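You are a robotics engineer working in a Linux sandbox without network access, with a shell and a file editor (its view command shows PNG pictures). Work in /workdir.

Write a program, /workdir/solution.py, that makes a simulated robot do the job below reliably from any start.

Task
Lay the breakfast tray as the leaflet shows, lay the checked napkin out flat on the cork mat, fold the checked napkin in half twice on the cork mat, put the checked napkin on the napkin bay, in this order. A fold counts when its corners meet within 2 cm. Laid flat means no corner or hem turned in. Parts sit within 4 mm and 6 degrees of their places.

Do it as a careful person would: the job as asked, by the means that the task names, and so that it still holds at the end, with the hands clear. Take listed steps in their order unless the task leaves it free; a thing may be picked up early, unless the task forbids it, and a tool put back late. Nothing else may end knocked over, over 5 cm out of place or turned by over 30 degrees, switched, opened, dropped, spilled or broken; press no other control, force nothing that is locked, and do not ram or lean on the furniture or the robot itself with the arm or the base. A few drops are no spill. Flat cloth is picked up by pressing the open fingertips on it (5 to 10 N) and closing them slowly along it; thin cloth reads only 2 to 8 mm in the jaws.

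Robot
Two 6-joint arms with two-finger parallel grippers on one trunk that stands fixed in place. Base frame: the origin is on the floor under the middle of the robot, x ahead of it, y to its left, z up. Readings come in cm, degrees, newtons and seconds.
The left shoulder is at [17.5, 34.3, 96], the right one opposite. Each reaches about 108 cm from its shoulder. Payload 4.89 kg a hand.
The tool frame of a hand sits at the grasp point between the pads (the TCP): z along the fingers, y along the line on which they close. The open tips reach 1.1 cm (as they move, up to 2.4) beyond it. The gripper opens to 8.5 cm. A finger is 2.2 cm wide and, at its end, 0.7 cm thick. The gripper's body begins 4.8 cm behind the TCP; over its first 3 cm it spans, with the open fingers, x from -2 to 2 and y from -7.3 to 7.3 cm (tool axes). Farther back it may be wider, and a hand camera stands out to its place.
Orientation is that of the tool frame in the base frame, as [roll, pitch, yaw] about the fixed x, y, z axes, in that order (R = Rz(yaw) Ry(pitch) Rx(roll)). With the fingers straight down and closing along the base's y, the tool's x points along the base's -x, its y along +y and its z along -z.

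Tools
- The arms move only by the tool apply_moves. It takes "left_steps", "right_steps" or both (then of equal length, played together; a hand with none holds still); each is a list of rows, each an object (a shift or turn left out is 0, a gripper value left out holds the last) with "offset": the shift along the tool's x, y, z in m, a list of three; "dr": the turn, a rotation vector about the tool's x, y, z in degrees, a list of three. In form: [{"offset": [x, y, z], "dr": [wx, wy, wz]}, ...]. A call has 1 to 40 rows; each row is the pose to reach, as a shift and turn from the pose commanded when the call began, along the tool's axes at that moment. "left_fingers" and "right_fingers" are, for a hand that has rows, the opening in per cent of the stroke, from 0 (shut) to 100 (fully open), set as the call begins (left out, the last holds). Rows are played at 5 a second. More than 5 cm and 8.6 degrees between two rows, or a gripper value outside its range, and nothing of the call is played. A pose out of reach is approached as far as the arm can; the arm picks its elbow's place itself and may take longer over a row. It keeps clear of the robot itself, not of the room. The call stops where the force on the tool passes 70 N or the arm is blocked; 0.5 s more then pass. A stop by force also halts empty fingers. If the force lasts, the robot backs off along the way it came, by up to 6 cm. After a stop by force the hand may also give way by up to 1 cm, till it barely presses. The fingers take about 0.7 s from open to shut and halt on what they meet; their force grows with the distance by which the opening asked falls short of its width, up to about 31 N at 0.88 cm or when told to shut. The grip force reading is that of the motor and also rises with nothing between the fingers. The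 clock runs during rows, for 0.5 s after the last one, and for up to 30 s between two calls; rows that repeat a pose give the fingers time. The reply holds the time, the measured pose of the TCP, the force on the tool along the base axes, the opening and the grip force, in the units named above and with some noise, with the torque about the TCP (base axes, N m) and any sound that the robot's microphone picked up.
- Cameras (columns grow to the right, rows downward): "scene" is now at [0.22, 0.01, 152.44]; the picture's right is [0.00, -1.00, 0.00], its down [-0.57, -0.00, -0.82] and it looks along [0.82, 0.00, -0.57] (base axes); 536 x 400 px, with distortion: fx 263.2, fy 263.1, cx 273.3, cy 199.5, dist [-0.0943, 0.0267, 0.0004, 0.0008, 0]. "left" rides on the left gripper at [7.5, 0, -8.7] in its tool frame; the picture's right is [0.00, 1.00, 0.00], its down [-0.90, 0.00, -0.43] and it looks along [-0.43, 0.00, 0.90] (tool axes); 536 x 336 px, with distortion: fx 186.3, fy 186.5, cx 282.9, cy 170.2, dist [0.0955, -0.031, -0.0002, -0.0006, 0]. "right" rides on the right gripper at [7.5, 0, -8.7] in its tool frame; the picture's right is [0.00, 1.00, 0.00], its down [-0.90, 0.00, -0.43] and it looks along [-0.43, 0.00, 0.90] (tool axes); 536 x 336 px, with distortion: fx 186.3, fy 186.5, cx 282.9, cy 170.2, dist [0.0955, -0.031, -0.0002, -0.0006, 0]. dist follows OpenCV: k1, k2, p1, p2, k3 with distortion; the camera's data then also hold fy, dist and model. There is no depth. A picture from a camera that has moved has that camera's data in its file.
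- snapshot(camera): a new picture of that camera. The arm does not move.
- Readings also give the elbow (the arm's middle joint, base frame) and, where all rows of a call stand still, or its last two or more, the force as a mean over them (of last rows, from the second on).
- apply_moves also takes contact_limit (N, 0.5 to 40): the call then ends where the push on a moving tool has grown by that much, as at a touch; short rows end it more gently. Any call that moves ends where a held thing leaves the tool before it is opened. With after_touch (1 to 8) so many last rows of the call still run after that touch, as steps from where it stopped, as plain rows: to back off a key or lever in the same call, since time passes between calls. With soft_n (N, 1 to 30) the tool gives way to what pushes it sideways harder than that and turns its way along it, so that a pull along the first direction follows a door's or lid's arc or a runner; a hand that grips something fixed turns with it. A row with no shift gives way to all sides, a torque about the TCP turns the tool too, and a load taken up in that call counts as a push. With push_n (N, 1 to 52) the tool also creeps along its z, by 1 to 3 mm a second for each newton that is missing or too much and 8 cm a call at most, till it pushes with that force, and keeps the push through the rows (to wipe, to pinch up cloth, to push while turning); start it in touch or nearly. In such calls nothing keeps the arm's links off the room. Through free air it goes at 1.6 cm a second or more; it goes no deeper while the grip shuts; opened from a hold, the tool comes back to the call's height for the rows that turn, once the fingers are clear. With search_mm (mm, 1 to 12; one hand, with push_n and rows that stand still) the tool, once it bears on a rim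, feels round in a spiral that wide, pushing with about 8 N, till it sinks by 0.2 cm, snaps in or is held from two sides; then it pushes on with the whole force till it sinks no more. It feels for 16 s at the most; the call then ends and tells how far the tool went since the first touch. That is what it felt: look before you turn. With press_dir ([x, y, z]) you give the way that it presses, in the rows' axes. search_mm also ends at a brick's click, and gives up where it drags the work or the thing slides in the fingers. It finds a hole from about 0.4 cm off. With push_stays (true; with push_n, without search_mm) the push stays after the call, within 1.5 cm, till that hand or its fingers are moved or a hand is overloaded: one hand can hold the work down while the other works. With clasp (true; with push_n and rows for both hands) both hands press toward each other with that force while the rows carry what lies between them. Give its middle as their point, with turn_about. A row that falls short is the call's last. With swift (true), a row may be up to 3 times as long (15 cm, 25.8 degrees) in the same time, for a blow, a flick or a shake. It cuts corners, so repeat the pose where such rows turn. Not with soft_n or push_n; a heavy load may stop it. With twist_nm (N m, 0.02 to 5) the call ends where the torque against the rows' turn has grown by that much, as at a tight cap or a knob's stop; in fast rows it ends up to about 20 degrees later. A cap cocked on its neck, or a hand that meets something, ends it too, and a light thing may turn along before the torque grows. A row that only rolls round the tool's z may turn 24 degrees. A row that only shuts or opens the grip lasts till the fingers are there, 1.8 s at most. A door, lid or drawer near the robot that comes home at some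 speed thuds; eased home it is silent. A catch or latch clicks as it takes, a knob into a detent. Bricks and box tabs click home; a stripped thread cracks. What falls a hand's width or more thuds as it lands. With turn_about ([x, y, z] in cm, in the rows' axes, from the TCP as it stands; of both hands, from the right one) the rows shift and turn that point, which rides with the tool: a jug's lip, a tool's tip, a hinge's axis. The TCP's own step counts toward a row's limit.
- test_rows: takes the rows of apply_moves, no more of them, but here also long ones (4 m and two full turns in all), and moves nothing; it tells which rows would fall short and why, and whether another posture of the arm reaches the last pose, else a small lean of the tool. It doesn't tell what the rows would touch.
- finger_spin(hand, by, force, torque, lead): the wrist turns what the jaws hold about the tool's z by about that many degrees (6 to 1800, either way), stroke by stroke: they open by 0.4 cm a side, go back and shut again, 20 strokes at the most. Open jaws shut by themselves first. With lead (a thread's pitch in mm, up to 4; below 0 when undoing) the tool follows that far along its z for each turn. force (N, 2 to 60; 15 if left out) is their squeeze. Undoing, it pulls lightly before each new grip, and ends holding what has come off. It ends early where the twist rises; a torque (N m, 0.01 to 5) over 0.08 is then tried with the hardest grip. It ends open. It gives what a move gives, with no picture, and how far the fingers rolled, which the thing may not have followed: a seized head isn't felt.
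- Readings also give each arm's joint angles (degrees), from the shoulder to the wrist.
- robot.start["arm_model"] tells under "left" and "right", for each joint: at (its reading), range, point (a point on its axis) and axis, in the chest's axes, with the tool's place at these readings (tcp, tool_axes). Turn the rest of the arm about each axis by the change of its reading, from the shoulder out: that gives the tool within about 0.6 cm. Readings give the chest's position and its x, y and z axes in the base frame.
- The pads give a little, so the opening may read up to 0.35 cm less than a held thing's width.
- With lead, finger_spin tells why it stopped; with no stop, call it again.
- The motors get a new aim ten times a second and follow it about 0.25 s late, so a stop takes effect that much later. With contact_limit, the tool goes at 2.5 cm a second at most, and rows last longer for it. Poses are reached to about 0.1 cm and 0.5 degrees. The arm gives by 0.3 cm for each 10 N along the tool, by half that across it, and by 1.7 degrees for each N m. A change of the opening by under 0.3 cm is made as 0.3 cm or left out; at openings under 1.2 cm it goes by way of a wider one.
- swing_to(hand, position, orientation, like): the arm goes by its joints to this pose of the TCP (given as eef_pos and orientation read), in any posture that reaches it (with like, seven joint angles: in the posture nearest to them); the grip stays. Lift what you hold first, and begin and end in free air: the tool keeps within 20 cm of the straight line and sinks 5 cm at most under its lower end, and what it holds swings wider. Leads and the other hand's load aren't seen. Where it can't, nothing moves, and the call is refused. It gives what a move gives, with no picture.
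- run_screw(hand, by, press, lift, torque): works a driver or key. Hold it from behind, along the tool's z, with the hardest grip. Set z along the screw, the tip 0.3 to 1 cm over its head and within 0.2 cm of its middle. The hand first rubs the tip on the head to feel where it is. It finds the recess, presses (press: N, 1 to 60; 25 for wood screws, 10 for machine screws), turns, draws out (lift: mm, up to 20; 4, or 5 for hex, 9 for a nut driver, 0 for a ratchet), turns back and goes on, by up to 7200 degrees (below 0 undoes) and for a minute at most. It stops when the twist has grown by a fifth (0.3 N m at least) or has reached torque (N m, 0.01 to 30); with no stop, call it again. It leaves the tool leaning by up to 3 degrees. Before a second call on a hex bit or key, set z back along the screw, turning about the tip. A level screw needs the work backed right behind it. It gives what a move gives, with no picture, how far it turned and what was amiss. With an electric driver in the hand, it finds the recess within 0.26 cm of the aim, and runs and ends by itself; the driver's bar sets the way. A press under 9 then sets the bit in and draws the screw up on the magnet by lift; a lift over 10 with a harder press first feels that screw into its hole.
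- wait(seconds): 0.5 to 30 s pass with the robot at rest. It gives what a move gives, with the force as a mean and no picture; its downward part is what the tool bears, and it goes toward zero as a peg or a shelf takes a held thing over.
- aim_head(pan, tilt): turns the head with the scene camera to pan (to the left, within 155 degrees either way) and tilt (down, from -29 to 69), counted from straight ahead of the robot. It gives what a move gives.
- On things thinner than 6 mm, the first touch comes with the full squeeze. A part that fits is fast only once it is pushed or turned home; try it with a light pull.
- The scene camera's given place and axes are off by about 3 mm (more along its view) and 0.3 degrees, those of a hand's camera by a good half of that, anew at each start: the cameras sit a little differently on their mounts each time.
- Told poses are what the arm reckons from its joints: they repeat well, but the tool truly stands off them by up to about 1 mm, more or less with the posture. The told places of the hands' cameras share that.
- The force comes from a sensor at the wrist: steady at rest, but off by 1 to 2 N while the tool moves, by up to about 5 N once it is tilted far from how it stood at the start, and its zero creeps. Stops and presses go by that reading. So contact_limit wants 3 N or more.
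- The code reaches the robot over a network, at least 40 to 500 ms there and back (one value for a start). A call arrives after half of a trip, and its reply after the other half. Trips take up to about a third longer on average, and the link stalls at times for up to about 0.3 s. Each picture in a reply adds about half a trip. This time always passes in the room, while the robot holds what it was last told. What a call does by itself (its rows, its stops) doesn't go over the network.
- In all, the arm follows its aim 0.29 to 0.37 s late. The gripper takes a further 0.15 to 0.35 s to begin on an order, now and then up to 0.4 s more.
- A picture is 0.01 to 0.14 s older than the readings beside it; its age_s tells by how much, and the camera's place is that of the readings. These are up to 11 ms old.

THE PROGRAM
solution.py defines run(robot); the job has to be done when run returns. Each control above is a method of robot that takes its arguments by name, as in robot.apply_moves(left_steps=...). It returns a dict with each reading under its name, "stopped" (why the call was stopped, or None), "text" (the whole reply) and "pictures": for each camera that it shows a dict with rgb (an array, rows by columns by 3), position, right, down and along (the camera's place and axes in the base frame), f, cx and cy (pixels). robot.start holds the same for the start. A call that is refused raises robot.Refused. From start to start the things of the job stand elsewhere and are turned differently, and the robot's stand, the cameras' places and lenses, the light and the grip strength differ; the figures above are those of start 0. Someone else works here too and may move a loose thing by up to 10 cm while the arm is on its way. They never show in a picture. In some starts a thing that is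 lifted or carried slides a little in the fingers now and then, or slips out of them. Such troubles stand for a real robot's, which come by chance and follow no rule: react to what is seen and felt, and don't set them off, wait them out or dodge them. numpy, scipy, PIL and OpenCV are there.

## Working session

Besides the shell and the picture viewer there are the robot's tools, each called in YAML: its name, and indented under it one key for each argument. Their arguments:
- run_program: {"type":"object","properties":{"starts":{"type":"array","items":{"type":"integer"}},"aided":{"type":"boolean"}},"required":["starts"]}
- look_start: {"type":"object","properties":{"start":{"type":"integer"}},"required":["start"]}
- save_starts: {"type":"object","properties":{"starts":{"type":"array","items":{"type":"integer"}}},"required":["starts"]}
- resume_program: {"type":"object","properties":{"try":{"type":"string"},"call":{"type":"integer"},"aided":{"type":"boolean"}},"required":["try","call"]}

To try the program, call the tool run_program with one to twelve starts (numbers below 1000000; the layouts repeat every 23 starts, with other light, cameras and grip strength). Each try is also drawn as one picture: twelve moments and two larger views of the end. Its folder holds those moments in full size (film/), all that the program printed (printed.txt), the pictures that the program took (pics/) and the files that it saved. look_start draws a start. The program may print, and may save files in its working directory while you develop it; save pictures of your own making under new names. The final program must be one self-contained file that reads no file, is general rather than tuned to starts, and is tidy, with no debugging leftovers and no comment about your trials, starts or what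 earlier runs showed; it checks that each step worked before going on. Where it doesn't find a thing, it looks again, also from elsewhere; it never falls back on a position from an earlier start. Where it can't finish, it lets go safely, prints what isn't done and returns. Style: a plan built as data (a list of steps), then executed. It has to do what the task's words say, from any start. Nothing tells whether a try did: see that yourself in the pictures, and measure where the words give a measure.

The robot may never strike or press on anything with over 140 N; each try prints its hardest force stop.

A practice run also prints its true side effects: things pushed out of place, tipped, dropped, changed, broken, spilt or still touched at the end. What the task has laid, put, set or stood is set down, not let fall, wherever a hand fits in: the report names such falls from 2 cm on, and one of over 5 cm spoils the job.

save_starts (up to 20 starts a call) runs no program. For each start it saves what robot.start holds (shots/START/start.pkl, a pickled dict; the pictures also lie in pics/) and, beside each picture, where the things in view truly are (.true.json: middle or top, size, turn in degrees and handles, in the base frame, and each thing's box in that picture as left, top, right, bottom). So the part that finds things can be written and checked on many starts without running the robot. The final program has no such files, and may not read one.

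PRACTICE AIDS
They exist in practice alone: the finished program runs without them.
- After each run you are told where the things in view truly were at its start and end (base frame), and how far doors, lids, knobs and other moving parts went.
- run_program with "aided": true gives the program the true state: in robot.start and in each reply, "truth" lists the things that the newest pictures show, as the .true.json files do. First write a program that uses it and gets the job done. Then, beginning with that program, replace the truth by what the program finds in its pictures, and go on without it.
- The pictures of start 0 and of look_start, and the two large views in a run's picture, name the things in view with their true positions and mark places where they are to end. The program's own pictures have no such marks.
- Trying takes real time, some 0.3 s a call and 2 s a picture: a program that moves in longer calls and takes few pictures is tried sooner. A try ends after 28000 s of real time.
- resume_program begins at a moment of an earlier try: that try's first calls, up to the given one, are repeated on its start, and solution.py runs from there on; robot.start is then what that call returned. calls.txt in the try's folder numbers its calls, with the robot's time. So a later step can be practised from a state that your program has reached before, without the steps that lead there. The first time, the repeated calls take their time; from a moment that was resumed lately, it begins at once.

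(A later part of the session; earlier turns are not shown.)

```bash
cd /workdir/dev; cat vis.py; cat fold_old4.py | head -110
```

```text
# ---------------------------------------------------------------- seeing the napkin

TABLE_Z, MAT_HALF, NAPKIN, CHECK = 74.0, 21.5, 31.2, 1.95


class TopView:
    """A picture redrawn as a map of a level plane: rows along x, columns along y."""

    def __init__(self, pic, centre, half, z=TABLE_Z, res=0.1):
        self.pic, self.res, self.origin = pic, res, np.asarray(centre, float)[:2] - half
        steps = np.arange(0, 2 * half, res)
        self.xy = self.origin + np.stack(np.meshgrid(steps, steps, indexing="ij"), -1)
        px = pic.project(np.dstack([self.xy, np.full(self.xy.shape[:2], z)])).astype(np.float32)
        self.rgb = cv2.remap(pic.rgb, px[..., 0], px[..., 1], cv2.INTER_LINEAR)
        self.seen = cv2.remap(pic.free, px[..., 0], px[..., 1], cv2.INTER_NEAREST) > 0
        log = np.log(cv2.GaussianBlur(self.rgb.astype(np.float32), (0, 0), 0.1 / res) + 5)
        self.red, self.yellow, self.light = log[..., 0] - log[..., 1], log[..., 1] - log[..., 2], log.mean(-1)

    def at(self, layer, xy):
        ij = (np.asarray(xy) - self.origin) / self.res
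        return ndimage.map_coordinates(layer, [ij[..., 0], ij[..., 1]], order=1, mode="nearest", output=float)

    def square(self, centre, half):
        return (np.abs(self.xy - np.asarray(centre)[:2]) < half).all(-1)

    def outline(self, mask):
        found = cv2.findContours(mask.astype(np.uint8), cv2.RETR_EXTERNAL, cv2.CHAIN_APPROX_NONE)[0]
        return self.origin + max(found, key=cv2.contourArea)[:, 0, ::-1] * self.res


class Corner:
    def __init__(self, tip, edges, kind, score, clean):
        self.tip, self.edges, self.kind, self.score, self.clean = tip, edges, kind, score, clean
        inward = (edges / np.linalg.norm(edges, axis=1, keepdims=True)).sum(0)
        self.inward = inward / np.linalg.norm(inward)


class ClothView(TopView):
    """The napkin on the cork mat: its outline, its checks and its free corners."""

    def __init__(self, pic, mat, centre=None, half=30.0, res=0.1, height=0.1):
        super().__init__(pic, mat if centre is None else centre, half, TABLE_Z + height, res)
        on_mat = self.square(mat, MAT_HALF - 0.5)
        self.cloth = np.zeros_like(on_mat)
        self.area = 0.0
        whole = TopView(pic, mat, MAT_HALF - 0.5, res=0.2)
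        if whole.seen.sum() < 200:
            return
        cork = whole.seen & (whole.yellow > np.percentile(whole.yellow[whole.seen], 94) - 0.17)
        self.red -= np.median(whole.red[cork])
        self.yellow -= np.median(whole.yellow[cork])
        self.light -= np.median(whole.light[cork])
        self.cover = np.where(on_mat, ramp(self.yellow, -0.08, -0.26),
                              ramp(self.yellow, -0.22, -0.31) * ramp(self.red, -0.42, -0.33))
        self.cover = np.maximum(self.cover, ramp(self.red, 0.25, 0.4) * (self.yellow < -0.05)) * self.seen
        solid = ndimage.binary_opening(self.cover > 0.5, iterations=int(round(0.2 / res)))
        labels, n = ndimage.label(solid)
        reds = ndimage.sum((self.red > 0.35) & self.square(mat, MAT_HALF + 1), labels, np.arange(1, n + 1)) * res ** 2
        if n and reds.max() > 1.0:
            near = ndimage.binary_dilation(labels == 1 + np.argmax(reds), iterations=int(round(0.3 / res)))
            self.cloth = ndimage.binary_fill_holes(near & (self.cover > 0.5))
            self.area = self.cloth.sum() * res ** 2
            self.middle = self.xy[self.cloth].mean(0)
        inside = np.where(ndimage.binary_erosion(self.cloth), 1.0, self.cover * ndimage.binary_dilation(self.cloth))
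        white, red = ramp(self.red, -0.07, -0.19), ramp(self.red, 0.15, 0.35)
        self.tones = [white * inside, (1 - white - red) * inside, red * inside]
        self.bare = np.where(self.seen, 1 - inside, 0.4)

    def wave(self, headings, about=None, within=None):
        """The stripes that run across each heading: their strength and their phase at the point about."""
        use = self.cloth & self.seen
        if within:
            use &= length(self.xy - about) < within
        skip = max(1, int(0.3 / self.res))
        use, xy, red = (a[::skip, ::skip] for a in (use, self.xy, self.red))
        if use.sum() < 20:
            return np.zeros(np.shape(headings), complex)
        along = (xy[use] - (self.middle if about is None else about)) @ unit(headings).T
        return (red[use] - red[use].mean()) @ np.exp(-1j * np.pi * along / CHECK) / use.sum()

    def sharpest(self, way, about, within):
        """The heading near way across which the stripes run."""
        ways = way + np.arange(-5, 5.01, 0.25)
        return ways[np.argmax(abs(self.wave(ways, about, within)))]

    def grain(self, about=None, within=None):
        """The heading of the checks' lines that is nearest to straight ahead."""
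        best = 0.0
        for steps in (np.arange(-45, 45, 1.5), np.arange(-1.5, 1.5, 0.1)):
            strength = sum(abs(self.wave(best + steps + k, about, within)) for k in (0, 90))
            best += steps[np.argmax(strength)]
        return best

    def on_line(self, point, way, within=5.0):
        """The point, shifted along the heading way onto the nearest line between two rows of checks."""
        phase = np.degrees(np.angle(self.wave(np.array(way), point, within)))
        return point - wrap(phase + 90, 0, 180) / 180 * CHECK * unit(way)

    def peaks(self, span=1.5, widest=128.0):
        """Sharp points of the outline, each with the headings of its two sides."""
        if not self.area:
            return []
        line = ndimage.gaussian_filter1d(self.outline(self.cloth), 0.1 / self.res, axis=0, mode="wrap")
        k = int(span / self.res / 1.15)
        back, ahead = np.roll(line, k, 0) - line, np.roll(line, -k, 0) - line
        cos = (back * ahead).sum(1) / (np.linalg.norm(back, axis=1) * np.linalg.norm(ahead, axis=1) + 1e-9)
        cos[self.at(self.cloth.astype(float), line + (back + ahead) / 3) < 0.5] = -1
        best = (cos == ndimage.maximum_filter1d(cos, k + 1, mode="wrap")) & (cos > np.cos(np.radians(widest)))
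        return [(line[i], heading(back[i]), heading(ahead[i])) for i in np.flatnonzero(best)]

    def corners(self):
        """Fits the pattern of a corner (two by two checks with bare ground around) to every peak."""
        ticks = (np.arange(2)[:, None] + [0.15, 0.5, 0.85]).ravel()
        inner = np.stack(np.meshgrid(ticks, ticks), -1).reshape(-1, 2)
        rim = np.array([[s, t] for s in np.r_[-0.2, ticks] for t in (-0.14, -0.35)])
        outer = np.vstack([rim, rim[:, ::-1]])
        w_in, w_out = np.exp(-0.45 * inner.sum(1)), np.exp(-0.7 * outer.max(1))
        odd = inner.astype(int)
        patterns = [(odd[:, 0] ^ i) + (odd[:, 1] ^ j) for i in (0, 1) for j in (0, 1)]

        def rate(q):
            edges = CHECK * q[:, 4:6, None] * unit(q[:, 2:4])
            at_in, at_out = (q[:, None, :2] + pts @ edges for pts in (inner, outer))
            tones = np.stack([self.at(t, at_in) for t in self.tones])
            match = np.stack([tones[p, :, np.arange(len(p))].T @ w_in for p in patterns]) / w_in.sum()
            bare = self.at(self.bare, at_out) @ w_out / w_out.sum()
            skew = np.abs(np.cos(np.radians(q[:, 2] - q[:, 3])))
            strain = ((q[:, 4:6] - 1) ** 2).sum(1) + 0.6 * skew ** 2
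            return match.max(0) * bare - 0.45 * strain, match.argmax(0), bare, edges

        rng = np.random.default_rng(0)
        found = []
        for tip, one, two in self.peaks():
            q = np.r_[tip, one, two, 1, 1]
            for spread in (1, 1, 0.7, 0.5, 0.3, 0.2):
                tries = np.vstack([q, q + rng.normal(size=(90, 6)) * spread * [0.12, 0.12, 6, 6, 0.08, 0.08]])
                score, kind, bare, edges = rate(tries)
                i = np.argmax(score)
                q = tries[i]
            found.append(Corner(q[:2], edges[i], (0, 1, 1, 2)[kind[i]], score[i], bare[i]))
        found.sort(key=lambda c: -c.score)
        return [c for i, c in enumerate(found) if all(np.linalg.norm(c.tip - d.tip) > 1.5 for d in found[:i])]

    def quad(self):
        """The outline as four straight hems."""
        line = self.outline(self.cloth)
        normals = unit(self.grain() + np.array([0, 90, 180, 270]))
        slopes = np.arange(-0.1, 0.101, 0.01)
        hems, dents = [], []
        for k in range(4):
            out, run = (line - self.middle) @ normals[k], (line - self.middle) @ normals[(k + 1) % 4]
            side = (out > 0.5 * out.max()) & (run > run.min() + 3.5) & (run < run.max() - 3.5)
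            level = out[side] - slopes[:, None] * run[side]
            offsets = np.percentile(level, [50, 70, 85], axis=1)
            miss = level - offsets[..., None]
            cost = (np.minimum(np.abs(miss), 0.5) + np.maximum(miss - 0.5, 0)).mean(-1) + 0.3 * np.abs(slopes)
            i, j = np.unravel_index(np.argmin(cost), cost.shape)
            hems.append(np.r_[normals[k] - slopes[j] * normals[(k + 1) % 4], offsets[i, j]])
            dents.append(-np.percentile(miss[i, j], 3))
        pairs = [np.array([hems[k], hems[(k + 1) % 4]]) for k in range(4)]
        return Quad(self.middle + [np.linalg.solve(p[:, :2], p[:, 2]) for p in pairs], line, max(dents))

    def flaws(self, tip, inward):
        """Where the cloth stays short of its hems near a corner: (depth, place on the hem, way inward), the tip first."""
        line = self.outline(self.cloth)
        about = tip + 8 * inward
        ways = [self.sharpest(heading(inward) + turn, about, 8) for turn in (-45, 45)]
        hems, flaws = [], []
        for way, across in (ways, ways[::-1]):
            depth, run = (line - tip) @ unit(way), (line - tip) @ unit(across)
            side = (depth < 4) & (run > 3.5) & (run < 13) & (self.at(ndimage.minimum_filter(self.seen, 7), line) > 0.5)
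            if side.sum() < 30:
                return None
            spot = tip + 7 * unit(across) + (np.percentile(depth[side], 15) + CHECK - 0.3) * unit(way)
            edge = self.on_line(spot, way, 5) - CHECK * unit(way)
            hems.append(edge @ unit(way))
            dents = (line[side] - edge) @ unit(way)
            flaws.append((dents.max(), line[side][np.argmax(dents)] - dents.max() * unit(way), unit(way)))
        tip = np.linalg.solve(unit(np.array(ways)), hems)
        return [(((line - tip) @ inward).min(), tip, inward)] + flaws


class Quad:
    """Where the hems meet (far left, near left, near right, far right), and how far the cloth stays short of that."""

    def __init__(self, tips, outline, dent):
        self.tips, self.dent, self.middle = tips, dent, tips.mean(0)
        self.sides = length(tips - np.roll(tips, 1, 0))
        runs = [np.roll(tips, k, 0) - tips for k in (1, -1)]
        inward = sum(r / length(r)[:, None] for r in runs)
        self.inward = inward / length(inward)[:, None]
        self.short = np.array([((outline - t) @ i).min() for t, i in zip(tips, self.inward)])


# ---------------------------------------------------------------- folding the napkin

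TABLE_EDGE = -23.5      # from the mat's middle


@dataclass
class Hold:
    """How two hands hold the cloth along a line: half their distance, their lean toward each other, the pinch's width."""
    half: float
    splay: float
    gap: float
    yaws: dict

    def poses(self, centre, height, way, tilt=0.0):
        """The line runs across the heading way; the fingers lean that way by tilt, or more if the arms need it."""
        for lean in np.arange(tilt, 50, 2.0):
            poses = {h: tips_at(pose(np.zeros(3), way + self.yaws[h], lean * unit(way) - SIDE[h] * self.splay * unit(way + 90)),
                                centre + SIDE[h] * self.half * unit(way + 90), height) for h in HANDS}
            if all(reaches(h, q, ARM_REACH - 0.3) for h, q in poses.items()):
                return poses
        raise Trouble(f"the arms do not reach the napkin at {centre.round()}, {height}")


SHEET = Hold(13.3, 0.0, 3.4, {"left": -90, "right": 90})
STRIP = Hold(6.1, 14.0, 7.8, {"left": -90, "right": -90})


class Folding(ClothWork):
    push = 7

    def take_line(self, hold, middle, way):
        """Pinches the cloth at two points of a line, and lifts it a little."""
        body = self.body
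        body.raise_to(HANDS, TABLE_Z + 11)
        body.move({h: within_reach(h, moved(q, [-4, 10 * SIDE[h], 0])) for h, q in hold.poses(middle, 11, way).items()}, {h: STROKE for h in HANDS})
        body.move(hold.poses(middle, 6, way), rest=1)
        poses = hold.poses(middle, 0, way)
        for h, q in poses.items():
            spot = middle + SIDE[h] * (hold.half - 1) * unit(way + 90)
            shift = ClothView(body.snap(h), self.table.mat, spot, 12, 0.07).on_line(spot, way, 4) - spot
            log("line", spot, shift)
            poses[h] = moved(q, shift)
        self.pinch(poses, hold.gap, push=self.push if hold is STRIP else 7)
        self.check_grip()

    def fold(self, hold, middle, way, y):
        """Lifts the cloth by its middle line, hangs it in front of the table, and draws it back on over the edge."""
        body = self.body
        self.take_line(hold, middle, way)
        hang, edge = (NAPKIN - hold.gap) / 2, np.array([self.table.mat[0] + TABLE_EDGE, y])
        front = edge - [3.5, 0]
        body.move(together([hold.poses(middle, z, way) for z in (3, 9)] + [
            hold.poses(middle + s * (front - middle), hang + z, way * (1 - s)) for s, z in ((0.1, 1), (0.4, 3), (0.7, 3), (1, 3))]), step=3)
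        body.move(hold.poses(front, hang - 6, 0), step=3, rest=2)
        shots("hung")
        self.check_grip()
        body.move(together([hold.poses(edge + [s, 0], z, 0, tilt) for s, z, tilt in
                            ((2, hang - 7, -10), (9, 3, -25), (hang + 3.5, 1.0, -35))]), step=2, rest=1)
        rep("laid")
        body.stay(HANDS, 2.2, rows=4)
        body.go({h: within_reach(h, moved(body.at(h), [4, 0, 5.5])) for h in HANDS}, step=1.8)
        rep("let go")

    def fold_once(self):
        mat = self.table.mat
        view = self.survey()
        way = view.grain()
        self.fold(SHEET, view.on_line(view.on_line(view.middle, way, 12), way + 90, 12), way, np.clip(-8, mat[1] - 4, mat[1] + 4))

    def fold_again(self):
        mat = self.table.mat
        view = self.survey()
        quad, way = view.quad(), view.grain() + 90
        rep(f"STRIP {view.area:.0f} {way:.1f} {quad.sides.round(1)} {quad.short.round(1)} {(quad.middle - mat).round(1)}", [])
        self.y = np.clip(0, mat[1] - 10, mat[1] + 10)
        self.fold(STRIP, view.on_line(quad.middle, way, 12), way, self.y)

    def see_square(self, near, tag, hand="left"):
        view = self.look(hand, near, 27, 0)
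        quad, way = view.quad(), view.grain()
        rep(f"{tag} {misfit(self.body)} {view.area:.0f} {way:.1f} {quad.sides.round(1)} {quad.short.round(1)} {(quad.middle - self.table.mat).round(1)}", [])
        return quad, way

    def slide(self, start, end, turn):
        """Presses on the folded napkin with the open fingers and shifts and turns it as a whole."""
        body = self.body
        q = tips_at(pose(np.zeros(3), -turn / 2 - 20), start)
        self.alone("left", moved(q, 7 * UP), STROKE)
        body.move({"left": moved(q, -0.8 * UP)}, step=2, rest=1)
        body.stay(["left"], rows=4, push_n=5)
        body.move({"left": body.at("left") + np.r_[end - start, 0, turn, 0, 0]}, step=1.0, rest=1, push_n=5)
        body.move({"left": moved(body.at("left"), 6 * UP)})

    def drag_to_bay(self, gap, inset):
        body, mat, bay = self.body, self.table.mat, self.table.tray + BAY
        quad, way = self.see_square(np.array([mat[0] - 12, self.y]), "SQUARE")
        start = np.array([bay[0], mat[1] + 11])
        self.slide(quad.middle, start, 90 - way)
        quad, way = self.see_square(start, "TURNED")
        spot, way = quad.tips[:2].mean(0) - inset * unit(way + 90), way - 90

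        def hand(c, z, way=-90, tilt=0.0):
            return within_reach("left", tips_at(pose(np.zeros(3), way + 90, tilt * unit(way)), c, z))

        self.alone("left", hand(spot, 8, way), STROKE)
        self.pinch({"left": hand(spot, 0, way)}, gap)
        self.check_grip(["left"])
        shots("taken", ["left"])
```

```bash
cd /workdir/dev; cat see.py; cat tray.py; cat e15.py
```

```text
# ---------------------------------------------------------------- seeing the trays and the crockery

TRAY_SIZE, TRAY_FLOOR, TRAY_RIM, WELL_TOP = (38.0, 21.0), 74.6, 75.8, 75.0
MAT_SIZE = (2 * MAT_HALF, 2 * MAT_HALF)
CROCKERY_FLOOR, BAY = 74.4, np.array([-8.4, 0.0])

# Ranges of redness, yellowness and brightness (see Picture.tint).
COLOURS = {"green": [(-0.55, -0.16), (-0.12, 0.4), (-1.2, 0.3)],
           "white": [(0.10, 0.27), (-0.28, -0.05), (-0.3, 1.5)],
           "red": [(0.62, 1.4), (-0.15, 0.3), (-1.0, 0.8)],
           "marmalade": [(0.6, 1.4), (0.3, 1.8), (-2.0, -0.2)],
           "pale blue": [(-0.15, 0.06), (-0.31, -0.13), (-1.5, 0.8)],
           "shell": [(0.39, 0.56), (0.07, 0.27), (-0.5, 0.6)]}


@dataclass(eq=False)
class Part:
    """A round thing. Rings are (height over its foot, radius)."""
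    name: str
    outline: list       # rings that span its silhouette
    rims: list          # rings that show as edges from above
    patches: list       # rings with their colour
    grip: tuple         # where it is held: height, width, and depth between the fingers

    @property
    def height(self):
        return max(z for z, _ in self.outline)

    @property
    def radius(self):
        return max(r for _, r in self.outline)


EGG_RINGS = [(2.55 - (2.55 if a < 90 else 3.05) * unit(a)[0], 2.15 * unit(a)[1]) for a in range(45, 181, 9)]
GLASS = Part("juice glass", [(0, 2.38), (7.5, 2.8)], [(7.5, 2.8)], [(1.5, 1.6, "green"), (6, 2, "green")], (7.0, 5.6, 2.8))
SALT = Part("salt shaker", [(0, 1.4), (0.4, 1.5), (2, 1.48), (5.7, 1.25), (6.5, 0.7)], [],
            [(1, 0.9, "white"), (2.5, 0.9, "white")], (3.2, 2.9, 1.0))
POT = Part("marmalade pot", [(0, 2.35), (4.4, 2.4)], [(4.4, 2.4), (4.4, 1.95)],
           [(4.4, 2.18, "red"), (3.8, 0.9, "marmalade")], (3.4, 4.8, 1.2))
CUP = Part("egg cup", [(0, 1.9), (3.8, 2.35)], [(3.8, 2.35), (3.8, 1.95)],
           [(3.8, 2.15, "pale blue"), (3.5, 1.1, "pale blue")], (3.7, 4.7, 1.5))
LID = Part("marmalade pot lid", [(0.6, 2.45), (0.9, 2.45), (2.9, 0.6)], [],
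           [(0.9, 1.9, "red"), (1.2, 1.0, "red"), (2.4, 0.3, "red")], (2.3, 1.5, 0.6))
EGG = Part("boiled egg", EGG_RINGS, [], [(2.7, 1.6, "shell"), (4, 0.7, "shell")], (2.55, 4.3, 0.5))
PARTS = (SALT, GLASS, CUP, POT, EGG, LID)

# The wells of the breakfast tray: place from the tray's middle, and radius.
WELLS = {"far left": (14.25, 4.75, 2.52), "far right": (14.62, -5.27, 1.63),
         "near left": (5.65, 4.95, 2.05), "near right": (6.05, -5.03, 2.55)}


def find_board(pic, size, around, within, step):
    """The middle of a wooden or cork rectangle on the green table, or None."""
    half = np.array(size) / 2
    places = np.r_[around[:2], TABLE_Z + 0.3] + grid(half + within + 3, step)
    pixels = pic.project(places)
    red, yellow, _ = np.moveaxis(pic.sample(pic.tint, pixels), -1, 0)
    warm = ramp(red, 0.15, 0.28) * ramp(yellow, -0.5, -0.3) * pic.shows(pixels)
    green = ramp(np.hypot(red, yellow), 0.22, 0.12) * pic.shows(pixels)

    def total(layer, grown):
        box = 2 * np.round((half + grown) / step).astype(int) + 1
        return ndimage.uniform_filter(layer, box, mode="constant") * box.prod()

    def band(layer, inner, outer):
        return (total(layer, outer) - total(layer, inner)) / (total(np.ones_like(layer), outer) - total(np.ones_like(layer), inner)).max()

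    score = band(warm - green, -2, 0) + band(green - warm, 0, 2) + band(warm - green, -half.min(), 0)
    best = np.unravel_index(np.argmax(score), score.shape)
    return places[best][:2] if score[best] > 1.5 else None


def find_well(pic, near, radius):
    """The middle of an empty well's rim, or None."""
    rays = circle(1.0)
    middle = np.r_[near[:2], WELL_TOP]
    for slack in (1.0, 0.6):
        points = middle + rays[:, None] * (radius + np.arange(slack, -slack, -0.03))[:, None]
        pixels = pic.project(points)
        slope = length(ndimage.gaussian_filter1d(pic.sample(pic.log, pixels), 1.5, axis=1, order=1))
        edges = (slope == ndimage.maximum_filter1d(slope, 5, axis=1)) & (slope > 0.45 * slope.max(1, keepdims=True))
        edges[:, :2] = False
        rim = points[np.arange(len(rays)), edges.argmax(1), :2][pic.shows(pixels).all(1) & edges.any(1)]
        if len(rim) < 36:
            return None
        fit = optimize.least_squares(lambda c: length(rim - c[:2]) - c[2], np.r_[middle[:2], radius], loss="cauchy", f_scale=0.06)
        middle[:2] = fit.x[:2]
    return middle if np.median(np.abs(fit.fun)) < 0.08 and abs(fit.x[2] - radius) < 0.2 else None


def colour_match(pic, part, feet):
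    """How well the picture has the part's colours if it stands at each of these places (0 to 1)."""
    shares = []
    for z, radius, colour in part.patches:
        pixels = pic.project(feet[..., None, :] + circle(radius, z, 10))
        low, high = np.array(COLOURS[colour]).T
        tint = pic.sample(pic.tint, pixels)
        match = ramp(np.maximum(low - tint, tint - high).max(-1), 0.06, 0.0)
        shares.append((match * pic.shows(pixels)).mean(-1))
    return np.prod(shares, axis=0) ** (1 / len(shares))


def contour(pic, part, foot):
    """Points of the part that show as edges, from its foot, and the edges' normals in the picture."""
    cloud = np.vstack([circle(r, z) for z, r in part.outline])
    hull = cloud[cv2.convexHull(pic.project(foot + cloud).astype(np.float32), returnPoints=False).ravel()]
    points, normals = [], []
    for loop in [hull] + [circle(r, z) for z, r in part.rims]:
        loop = np.vstack([loop, loop[:1]])
        run = np.r_[0, np.cumsum(length(np.diff(pic.project(foot + loop), axis=0)))]
        loop = np.stack([np.interp(np.linspace(0, run[-1], 48, endpoint=False), run, c) for c in loop.T], -1)
        along = pic.project(foot + np.roll(loop, 1, 0)) - pic.project(foot + np.roll(loop, -1, 0))
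        points.append(loop)
        normals.append(along[:, ::-1] * [1, -1] / (length(along)[:, None] + 1e-9))
    return np.vstack(points), np.vstack(normals)


def edge_match(pic, part, foot, offsets):
    """How sharply the part's edges show if it stands at each offset from foot (0 to 1)."""
    points, normals = contour(pic, part, foot)
    pixels = pic.project(foot + offsets[..., None, :] + points)
    step = length(pic.sample(pic.log, pixels + normals) - pic.sample(pic.log, pixels - normals))
    shown = pic.shows(pixels)
    return (step / (step + 0.4) * shown).sum(-1) / np.maximum(shown.sum(-1), 0.6 * len(points))


def find_part(pic, part, around, within):
    """Where the part stands upright, at the height of around: (foot, score), or None."""
    feet = around + grid(within, 0.4)
    match = ndimage.gaussian_filter(colour_match(pic, part, feet), 0.8)
    peaks = np.flatnonzero((match == ndimage.maximum_filter(match, 5)) & (match > 0.3))
    found = []
    for foot in feet.reshape(-1, 3)[peaks[np.argsort(-match.ravel()[peaks])][:8]]:
        for half, step in ((1.2, 0.12), (0.16, 0.02)):
            offsets = grid(half, step).reshape(-1, 3)
            score = edge_match(pic, part, foot, offsets)
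            if step > 0.1:
                score *= colour_match(pic, part, foot + offsets) ** 0.5
            foot = foot + offsets[np.argmax(score)]
        found.append((foot, score.max() * colour_match(pic, part, foot) ** 0.5))
    return max(found, key=lambda f: f[1], default=None)


# ---------------------------------------------------------------- laying the tray

HOVER_Z, JAW_ROOM, EGG_RING = 86.5, 1.8, 0.3
SEAT_IN = {CUP: 2.0, POT: 3.9}      # height of the foot of what sits in these, over their own foot


class TrayWork:
    """The left hand's work with the crockery."""

    def __init__(self, body, table):
        self.body, self.table = body, table

    def travel(self, q, gap=STROKE):
        """Goes to a pose that is above all the crockery."""
        self.body.raise_to(["left"], HOVER_Z)
        self.body.move({"left": q}, {"left": gap}, rest=2)

    def view(self, target, distance, yaw=None):
        self.travel(view_pose("left", np.r_[target[:2], WELL_TOP], distance, yaw))
        return self.body.snap("left")

    def find_boards(self):
        body, table = self.body, self.table
        body.move({h: pose([42, 62 * SIDE[h], 104]) for h in HANDS})
        for pan, tilt in ((0, 42), (20, 35), (-20, 35), (0, 55)):
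            body.call("aim_head", pan=pan, tilt=tilt)
            pic = body.snap("scene")
            tray, mat = (find_board(pic, size, [85, 5], np.array([25, 55]), 0.5) for size in (TRAY_SIZE, MAT_SIZE))
            if tray is not None and mat is not None:
                break
        else:
            raise Trouble("the breakfast tray and the cork mat are not to be seen")
        pic = self.view(tray - [4, 5], 45, 0)
        table.tray, table.mat = (find_board(pic, size, rough, 4, 0.25) for size, rough in ((TRAY_SIZE, tray), (MAT_SIZE, mat)))
        if table.tray is None or table.mat is None:
            raise Trouble("the hand's camera does not find the tray and the mat again")

    def measure_wells(self):
        """Sights the wells from several sides, and solves for their places and for how the camera sits on the hand."""
        body, table = self.body, self.table
        middle = table.tray + np.mean(list(WELLS.values()), 0)[:2]
        ahead, sightings = radial("left", middle), []
        for distance, turn in ((30, 0), (20, -50), (20, 50), (20, 0)):
            pic = self.view(middle, distance, ahead + turn)
            r = axes(body.at("left"))
            for k, well in enumerate(WELLS.values()):
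                seen = find_well(pic, table.tray + well[:2], well[2])
                if seen is not None:
                    ray = seen - pic.pos
                    onto = np.eye(3) - np.outer(ray, UP) / ray[2]
                    effect = onto @ np.hstack([r, np.cross(r.T, ray).T])
                    sightings.append((k, seen, effect, 20 / length(ray)))
        if len({k for k, *_ in sightings}) < len(WELLS):
            raise Trouble("not every well of the tray is to be seen")

        def misfit(x):
            off = [(seen + effect @ x[:6] - np.r_[x[6:].reshape(-1, 2)[k], 0])[:2] * weight for k, seen, effect, weight in sightings]
            return np.r_[np.ravel(off) / 0.05, x[:3] / 0.17, x[3:6] / np.radians(0.2)]

        first = np.ravel([table.tray + well[:2] for well in WELLS.values()])
        fit = optimize.least_squares(misfit, np.r_[np.zeros(6), first], loss="soft_l1")
        body.mount_error["left"] += fit.x[:6]
        table.wells = {name: np.r_[xy, TRAY_FLOOR] for name, xy in zip(WELLS, fit.x[6:].reshape(-1, 2))}
        log("mount", fit.x[:3], np.degrees(fit.x[3:6]), len(sightings), "rms", np.std(fit.fun[:-6]) * 0.05, "wells", np.array(list(table.wells.values()))[:, :2])

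    def sight(self, pic, part, around, within, least=0.3):
        found = find_part(pic, part, around, within)
        log("  sight", part.name, found[0] if found else None, found[1] if found else 0)
        if found is None or found[1] < least:
            return None
        self.table.feet[part] = found[0]
        return found[0]

    def take_stock(self, parts):
        """Looks for parts beside the tray, from other sides too if one of them is not seen."""
        area, missing = self.table.tray + [0, 25], list(parts)
        for shift, distance, yaw in (([-4, -2], 38, 0), ([8, -2], 26, -30), ([-10, -2], 26, 30), ([0, -14], 36, 0)):
            pic = self.view(area + shift, distance, yaw)
            missing = [part for part in missing if self.sight(
                pic, part, np.r_[area + [0, shift[1]], CROCKERY_FLOOR + EGG_RING * (part is EGG)], (26, 17)) is None]
            if not missing:
                return
        for part in missing:
            self.table.feet.pop(part, None)

    @staticmethod
    def holding(part, foot, yaw, tilt):
        height, width, depth = part.grip
        q = pose(foot + height * UP, yaw, tilt * unit(yaw))
        return moved(q, (depth - tip_reach(width)) * axes(q)[:, 2])

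    def grips(self, part, foot, seat, base):
        """Poses to take the part and to set it down, with one lean, as clear of the other things as may be."""
        things, gap = self.table.things(but=(part, base)), part.grip[1] + JAW_ROOM

        def best(place, tilt):
            options = [(-np.inf, None)]
            for turn in range(-90, 91, 10):
                q = self.holding(part, place, radial("left", place) + turn, tilt)
                if reaches("left", q) and reaches("left", np.r_[q[:2], HOVER_Z, q[3:]]):
                    options.append((min(1.5, clearance(hand_points(q, gap), things)) - abs(turn) / 150, q))
            return max(options, key=lambda o: o[0])

        pairs = [(best(foot, tilt), best(seat, tilt), tilt) for tilt in range(0, 41, 4)]
        take, put, _ = max(pairs, key=lambda p: p[0][0] + p[1][0] - p[2] / 25)
        if take[1] is None or put[1] is None:
            raise Trouble(f"the {part.name} is out of reach")
        log("  grips", take[1], take[0], put[1], put[0])
        return take[1], put[1]

    def pick(self, part, seat, base):
        """Takes the part; returns the pose at which it then sits on its seat."""
        body, feet = self.body, self.table.feet
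        gap = min(STROKE, part.grip[1] + JAW_ROOM)
        for _ in range(4):
            if part not in feet:
                self.take_stock([part])
            if part not in feet:
                raise Trouble(f"the {part.name} is not to be found")
            expected = feet.pop(part)
            take, put = self.grips(part, expected, seat, base)
            self.travel(np.r_[take[:2], HOVER_Z, take[3:]])
            foot = self.sight(body.snap("left"), part, expected, 11)
            if foot is not None and length(foot - expected) < 0.8:
                break
        else:
            raise Trouble(f"the {part.name} does not stay where it is seen")
        take = moved(take, foot - expected)
        body.move({"left": np.r_[take[:2], max(HOVER_Z - 2, take[2]), take[3:]]}, {"left": gap}, rest=3)
        if body.go({"left": take}, step=0.5, rest=1, contact_limit=5):
            raise Trouble(f"the fingers met something on the way to the {part.name}")
        seen = self.sight(body.snap("left"), part, foot, 1.5, 0.2)
        if seen is None or length(seen - foot) > 0.6:
            raise Trouble(f"the {part.name} is no longer between the fingers")
        aside = axes(take)[:, 0] * [1, 1, 0]
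        askew = ((seen + foot) / 2 - foot - body.at("left")[:3] + take[:3]) @ aside / length(aside) ** 2
        body.stay(["left"], 0, rows=5)
        rep("gripped", ["left"])
        if abs(body.gap("left") - part.grip[1]) > 0.7:
            raise Trouble(f"the {part.name} is not in the grip")
        del feet[part]
        return moved(put, -askew * axes(put)[:, 0] * [1, 1, 0] + (body.at("left")[2] - take[2]) * UP), foot

    def carry(self, part, foot, put, seat):
        """Brings the part over its seat, no higher than it takes to clear the rims and the other things."""
        body, things = self.body, self.table.things()
        take = body.at("left")
        for z in np.arange(max(TRAY_RIM + 1.3, seat[2] + 2.2), HOVER_Z, 0.5):
            way = [moved(take, (z - foot[2]) * UP), moved(put, (z - seat[2]) * UP)]
            mix = np.linspace(0, 1, 25)
            load = np.vstack([np.r_[foot[:2] + s * (seat - foot)[:2], z] + circle(part.radius, 0, 12) for s in mix])
            hand = np.vstack([hand_points(way[0] + s * (way[1] - way[0]), part.grip[1]) for s in mix])
            if clearance(np.vstack([load, hand]), things) > 1.0:
                break
        log("  carry at", z)
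        body.move({"left": [way[0], way[0], way[1]]}, step=2.5, rest=1)
        rep("carried", ["left"])

    def set_down(self, part, put, base):
        body = self.body
        body.move({"left": moved(put, 2.0 * UP)}, step=2, rest=1)
        if not body.go({"left": moved(put, -1.0 * UP)}, step=0.2, contact_limit=3.5):
            raise Trouble(f"the {part.name} met nothing at its place")
        body.stay(["left"], rows=2)
        high = body.at("left")[2] - put[2]
        rep(f"touched {high:.2f}", ["left"])
        if high > 0.2 and part is not EGG:
            body.stay(["left"], rows=3, push_n=8, search_mm=4, press_dir=(-axes(put)[2]).tolist())
            rep(f"searched {body.at('left')[2] - put[2]:.2f} " + body.last["text"][:0], ["left"])
        body.stay(["left"], min(STROKE, part.grip[1] + JAW_ROOM), rows=5)

    def seat_of(self, place):
        if place in SEAT_IN:
            return self.table.feet[place] + SEAT_IN[place] * UP
        return self.table.wells[place]

    def lay(self, part, place):
        body = self.body
        seat, base = self.seat_of(place), place if place in SEAT_IN else None
        put, foot = self.pick(part, seat, base)
        self.carry(part, foot, put, seat)
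        self.set_down(part, put, base)
        self.travel(np.r_[put[:2], max(HOVER_Z, seat[2] + part.height + 4), put[3:]])
        seen = self.sight(body.snap("left"), part, seat, 4, 0.2)
        t = body.T.get(part.name)
        log("LAID", part.name, None if seen is None else seen - seat, t and (t["centre"], t["tilt"], t["foot_top_z"]))
        if seen is None or length(seen - seat) > 0.25:
            raise Trouble(f"the {part.name} does not sit in its place")

def run(robot):
    b = Body(robot); t=Table(); w=TrayWork(b,t)
    try:
        w.find_boards(); w.measure_wells(); w.take_stock(PARTS)
        for part,place in [(SALT,'far right'),(GLASS,'far left'),(CUP,'near left'),(POT,'near right'),(EGG,CUP),(LID,POT)]:
            for k in range(3):
                try:
                    w.lay(part,place); break
                except Trouble as e:
                    log('TROUBLE',str(e)); print(e)
                    if 'does not sit' in str(e) and part in t.feet: break
                    b.stay(['left'],part.grip[1]+1.8,rows=4)
        w.view(t.tray+[10,0],26)
    except Exception: print(traceback.format_exc()[-400:])
```

```bash
cd /workdir; ls; ls tries 2>/dev/null | head -150; cat dev/lg.sh dev/sm.sh dev/pk.py dev/ut.py dev/viewrun.py dev/t7.py dev/t5.py
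```

```text
__pycache__
dev
pics
runs
shots
solution.py
start0
tmp
#!/bin/bash
# lg.sh rundir : compact log
sed -E 's/ F\[[^]]*\]//g; s/,-?[0-9.]+,-?[0-9.]+,-?[0-9.]+\] g/] g/g' /workdir/runs/$1/log.txt | cut -c1-${2:-300}
#!/bin/bash
# sm.sh run pattern starts... : filtered log
r=$1; p=$2; shift; shift
for s in "$@"; do echo "== $s"; grep -E "$p" /workdir/runs/${r}_start$s/log.txt | sed -E 's/ F\[[^]]*\]//g; s/np\.float64\(([^)]*)\)/\1/g; s/,-?[0-9.]+,-?[0-9.]+,-?[0-9.]+\] g/] g/g; s/, /,/g' | cut -c1-${W:-200}; done
"""pk.py out cols scale run:tagregex ... : hand pictures by tag / negative index"""
import sys,json,glob,re,subprocess
fs=[]
for a in sys.argv[4:]:
    d,pat=a.split(':'); d='/workdir/runs/'+d
    T=json.load(open(d+'/truths.json')); P=sorted(glob.glob(d+'/pics/*.png'))
    P=P[-len(T):] if len(P)>=len(T) else P
    if re.match(r'^[-0-9,]+$',pat): fs+=[P[int(i)] for i in pat.split(',')]
    elif pat[0]=='c' and pat[1].isdigit(): fs+=[p for p,t in zip(P,T) if t['n'] in map(int,pat[1:].split(','))]
    else: fs+=[p for p,t in zip(P,T) if re.search(pat,t.get('tag','')+' '+t['cam'])]
subprocess.run(['python3','/workdir/dev/sheet.py',*sys.argv[1:4],'flip',*fs])
import sys,json,pickle,glob,os
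sys.path.insert(0,'/workdir/dev')
for _m in os.environ.get('MODS','base vis see').split(): exec(compile(open(f'/workdir/dev/{_m}.py').read(),_m,'exec'))
def load(f,hands=()):
    f=f[:-4] if f.endswith('.png') else f
    d=json.load(open(f+'.json')); d['rgb']=cv2.imread(f+'.png')[:,:,::-1].copy()
    return Picture(d,hands)
def truth(s):
    T={}
    for c in ['scene','left','right']:
        for t in json.load(open(f'/workdir/shots/{s%23}/pics/000_{c}.true.json'))['things']: T[t['name']]=t
    return T
def ortho(p,x0,x1,y0,y1,z,res):
    xs=np.arange(x1,x0,-res);ys=np.arange(y1,y0,-res)
    X,Y=np.meshgrid(xs,ys,indexing='ij')
    px=p.project(np.stack([X,Y,np.full_like(X,z)],-1)).astype(np.float32)
    return cv2.remap(p.rgb,px[...,0],px[...,1],cv2.INTER_CUBIC)
def save(f,im): cv2.imwrite(f,im[:,:,::-1] if im.ndim==3 else im)
def tile(ims,cols):
    H=max(i.shape[0] for i in ims);W=max(i.shape[1] for i in ims)
    ims=[cv2.copyMakeBorder(i,0,H-i.shape[0],0,W-i.shape[1],0) for i in ims]
    while len(ims)%cols: ims.append(np.zeros_like(ims[0]))
    return np.vstack([np.hstack(ims[k:k+cols]) for k in range(0,len(ims),cols)])
def label(im,t):
    im=np.ascontiguousarray(im)
    cv2.putText(im,str(t),(3,14),0,0.5,(0,0,0),3);cv2.putText(im,str(t),(3,14),0,0.5,(255,255,0),1);return im

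def runpics(d,cams=('left','right')):
    """pictures of a run with their logged truth"""
    fs=[f for f in sorted(glob.glob(d+'/pics/*.png')) if '/000_' not in f]
    T=json.load(open(d+'/truths.json'))
    for f,t in zip(fs[-len(T):],T):
        if t['cam'] not in cams: continue
        p=load(f,[(np.array(t['q'][h]) if 'q' in t else oldq(t['pose'][h]),t['gap'][h]) for h in HANDS])
        p.f=f;p.t=t;p.T={x['name']:x for x in t['truth'] or []}
        p.start=int(d.rstrip('/').split('start')[-1].split('_')[0]); p.M=np.array(truth(p.start)['napkin bay']['top'])+[8.4,-34.5,-.6]
        yield p
def draw(v,cs=(),tr=None,crop=None,name=''):
    im=np.clip(v.rgb.astype(float)*1.35,0,255).astype(np.uint8); im[~v.seen]=im[~v.seen]//2+np.array([0,0,60],np.uint8)
    im=np.ascontiguousarray(im[::-1,::-1]); n=im.shape[0]
    P=lambda xy: tuple(int(round(n-1-k)) for k in ((np.array(xy[:2])-v.origin)/v.res)[::-1])
    if getattr(v,'area',0): cv2.polylines(im,[np.array([P(x) for x in v.outline(v.cloth)])],True,(0,255,255),1)
    for k,c in enumerate(tr or []): cv2.circle(im,P(c),7,(0,90,255),2 if c[2]<74.5 else 1)
    for c in cs:
        if c.score<0.35: continue
        col=(0,255,0) if c.score>0.65 else (255,255,0)
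        for e in c.edges: cv2.line(im,P(c.tip),P(c.tip+2*e),col,1)
        q=np.array(P(c.tip-2.2*c.inward))-[14,-4]
        cv2.putText(im,f"{'WPR'[c.kind]}{c.score*100:.0f}",tuple(int(x) for x in q),0,0.5,(0,0,0),3)
        cv2.putText(im,f"{'WPR'[c.kind]}{c.score*100:.0f}",tuple(int(x) for x in q),0,0.5,col,1)
    if crop and getattr(v,'area',0):
        cx,cy=P(v.middle); h=int(crop/v.res); im=cv2.copyMakeBorder(im,h,h,h,h,0)[cy:cy+2*h,cx:cx+2*h]
    return label(im,name)

def oldq(v):
    b=Body.__new__(Body); b.yaw={'left':0}; b.last={'left_orientation':v[3:],'left_eef_pos':v[:3]}
    return b.at('left')
"""viewrun.py out cols scale dirs... : top views of the non-close-up pictures"""
from ut import *
out,cols,sc=sys.argv[1],int(sys.argv[2]),float(sys.argv[3]); ims=[]
for d in sys.argv[4:]:
    d,*rng=d.split(':'); lo,hi=(int(x) for x in rng) if rng else (0,9999)
    for p in runpics('/workdir/runs/'+d):
        if p.pos[2]<98 or not lo<=p.t['n']<=hi: continue
        v=ClothView(p,p.M,p.M[:2]+[-4,-1],24)
        ims.append(draw(v,v.corners(),p.T.get('checked napkin',{}).get('own_corners'),None,f"s{p.start} c{p.t['n']} {p.t['cam'][0]} {v.area:.0f}"))
save(out,cv2.resize(tile(ims,cols),None,fx=sc,fy=sc,interpolation=cv2.INTER_AREA)); print(len(ims))
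from ut import *
import time
np.set_printoptions(suppress=True,linewidth=200,precision=2)
E=[]
for s in range(40):
    p=load(f'/workdir/shots/{s}/pics/000_scene.png'); M=np.array(truth(s)['napkin bay']['top'][:2])+[8.4,-34.5]
    a=find_board(p,TRAY_SIZE,[85,15],np.array([25,50]),0.5); m=find_board(p,(43,43),[85,0],np.array([25,50]),0.5)
    E.append(np.r_[np.r_[a[0]-M-[0,34.5],a[1]] if a else [9]*3, np.r_[m[0]-M,m[1]] if m else [9]*3])
E=np.array(E); print(np.sort(E,0)[[0,1,2,20,-3,-2,-1]])
PS=[p for s in (0,6,18,26,33,58) for p in runpics(f'/workdir/runs/021_start{s}',('left',))]
for p in PS[::5]: print(find_board(p,TRAY_SIZE,p.M[:2]+[1,34],3,0.25)[0]-p.M[:2], find_board(p,(43,43),p.M[:2]+[1,1],3,0.25)[0]-p.M[:2])
R={}
for i,p in enumerate(PS):
    ws=[(find_well(p,p.M[:2]+[0.3,34.2]+w[:2],w[2]),w) for w in WELLS.values()]
    e=[f[:2]-p.M[:2]-[0,34.5]-w[:2] for f,w in ws if f is not None]
    e=np.mean(e,0) if e else np.zeros(2)
    out=f"s{p.start} v{i%5} wells {sum(f is not None for f,w in ws)} {e}"; t=time.time()
    for part in PARTS:
        c=np.array(truth(p.start)[part.name]['centre'][:2]); z=74.7 if part is EGG else 74.4
        f=find_part(p,part,np.r_[p.M[:2]+[0,61],z],(24,14))
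        vis=p.shows(p.project(np.r_[c,z]+np.vstack([circle(r,h) for h,r in part.outline]))).mean()
        R.setdefault((part.name,i%5),[]).append(np.r_[f[0][:2]-c-e,f[1],vis] if f else [9,9,0,vis])
    if i<5: print(out,round(time.time()-t,2))
for k,r in sorted(R.items()):
    r=np.array(r); ok=length(r[:,:2])<1
    if r[:,3].min()>0.5 or ok.any(): print(k,ok.sum(),'vis',r[:,3].min().round(1),r[ok,:2].mean(0),r[ok,:2].std(0),'score',r[ok,2].min().round(2),'wrong',r[~ok,2])
    else: print(k,'hidden',r[:,2].max().round(2))
exec(open('t4.py').read().split('def well')[0])
np.set_printoptions(suppress=True,linewidth=200)
def feat(p):
    L=p.log; f=np.dstack([L[...,0]-L[...,1],L[...,1]-L[...,2],L.mean(-1)])
    m=(f[...,0]<-0.05)&(f[...,1]>0.08)&(p.free>0); ref=np.median(f[m],0); return f-ref,ref
for p in PS: p.ft,p.ref=feat(p)
print(np.array([p.ref for p in PS[::5]]).round(2))
S={'juice glass':[(1.5,2),(1.5,5)],'salt shaker':[(0.8,2),(0.8,3)],'marmalade pot':[(2.2,4.4),(0.6,3.6)],'egg cup':[(2.15,3.8),(1,3.5)],'marmalade pot lid':[(1.6,1),(0.3,2.5)],'boiled egg':[(1.2,3)]}
for n,cs in S.items():
  for r,z in cs:
    F=[]
    for i,p in enumerate(PS):
        if n not in p.T or i%5==2: continue
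        c=np.array(p.T[n]['centre'][:2]); px=p.project(np.c_[c+r*A,np.full(len(A),74.4+z)])
        ok=p.free[np.clip(px[:,1].astype(int),0,335),np.clip(px[:,0].astype(int),0,535)]>0
        F.append(samp(p.ft,px[ok]))
    F=np.vstack(F); print(n,r,z,np.percentile(F,[10,50,90],axis=0).T.round(2).tolist())
for n,(x,y,r) in {'blue':(-9,55,1),'cork':(-17,17,3),'bay':(-8,34,6),'insert':(10,34.5,2),'table':(0,72,5)}.items():
    F=np.vstack([samp(p.ft,p.project(np.c_[p.M[:2]+[x,y]+r*A,np.full(len(A),74.4)])) for p in PS[::5]]); print(n,np.percentile(F,[10,50,90],axis=0).T.round(2).tolist())
```

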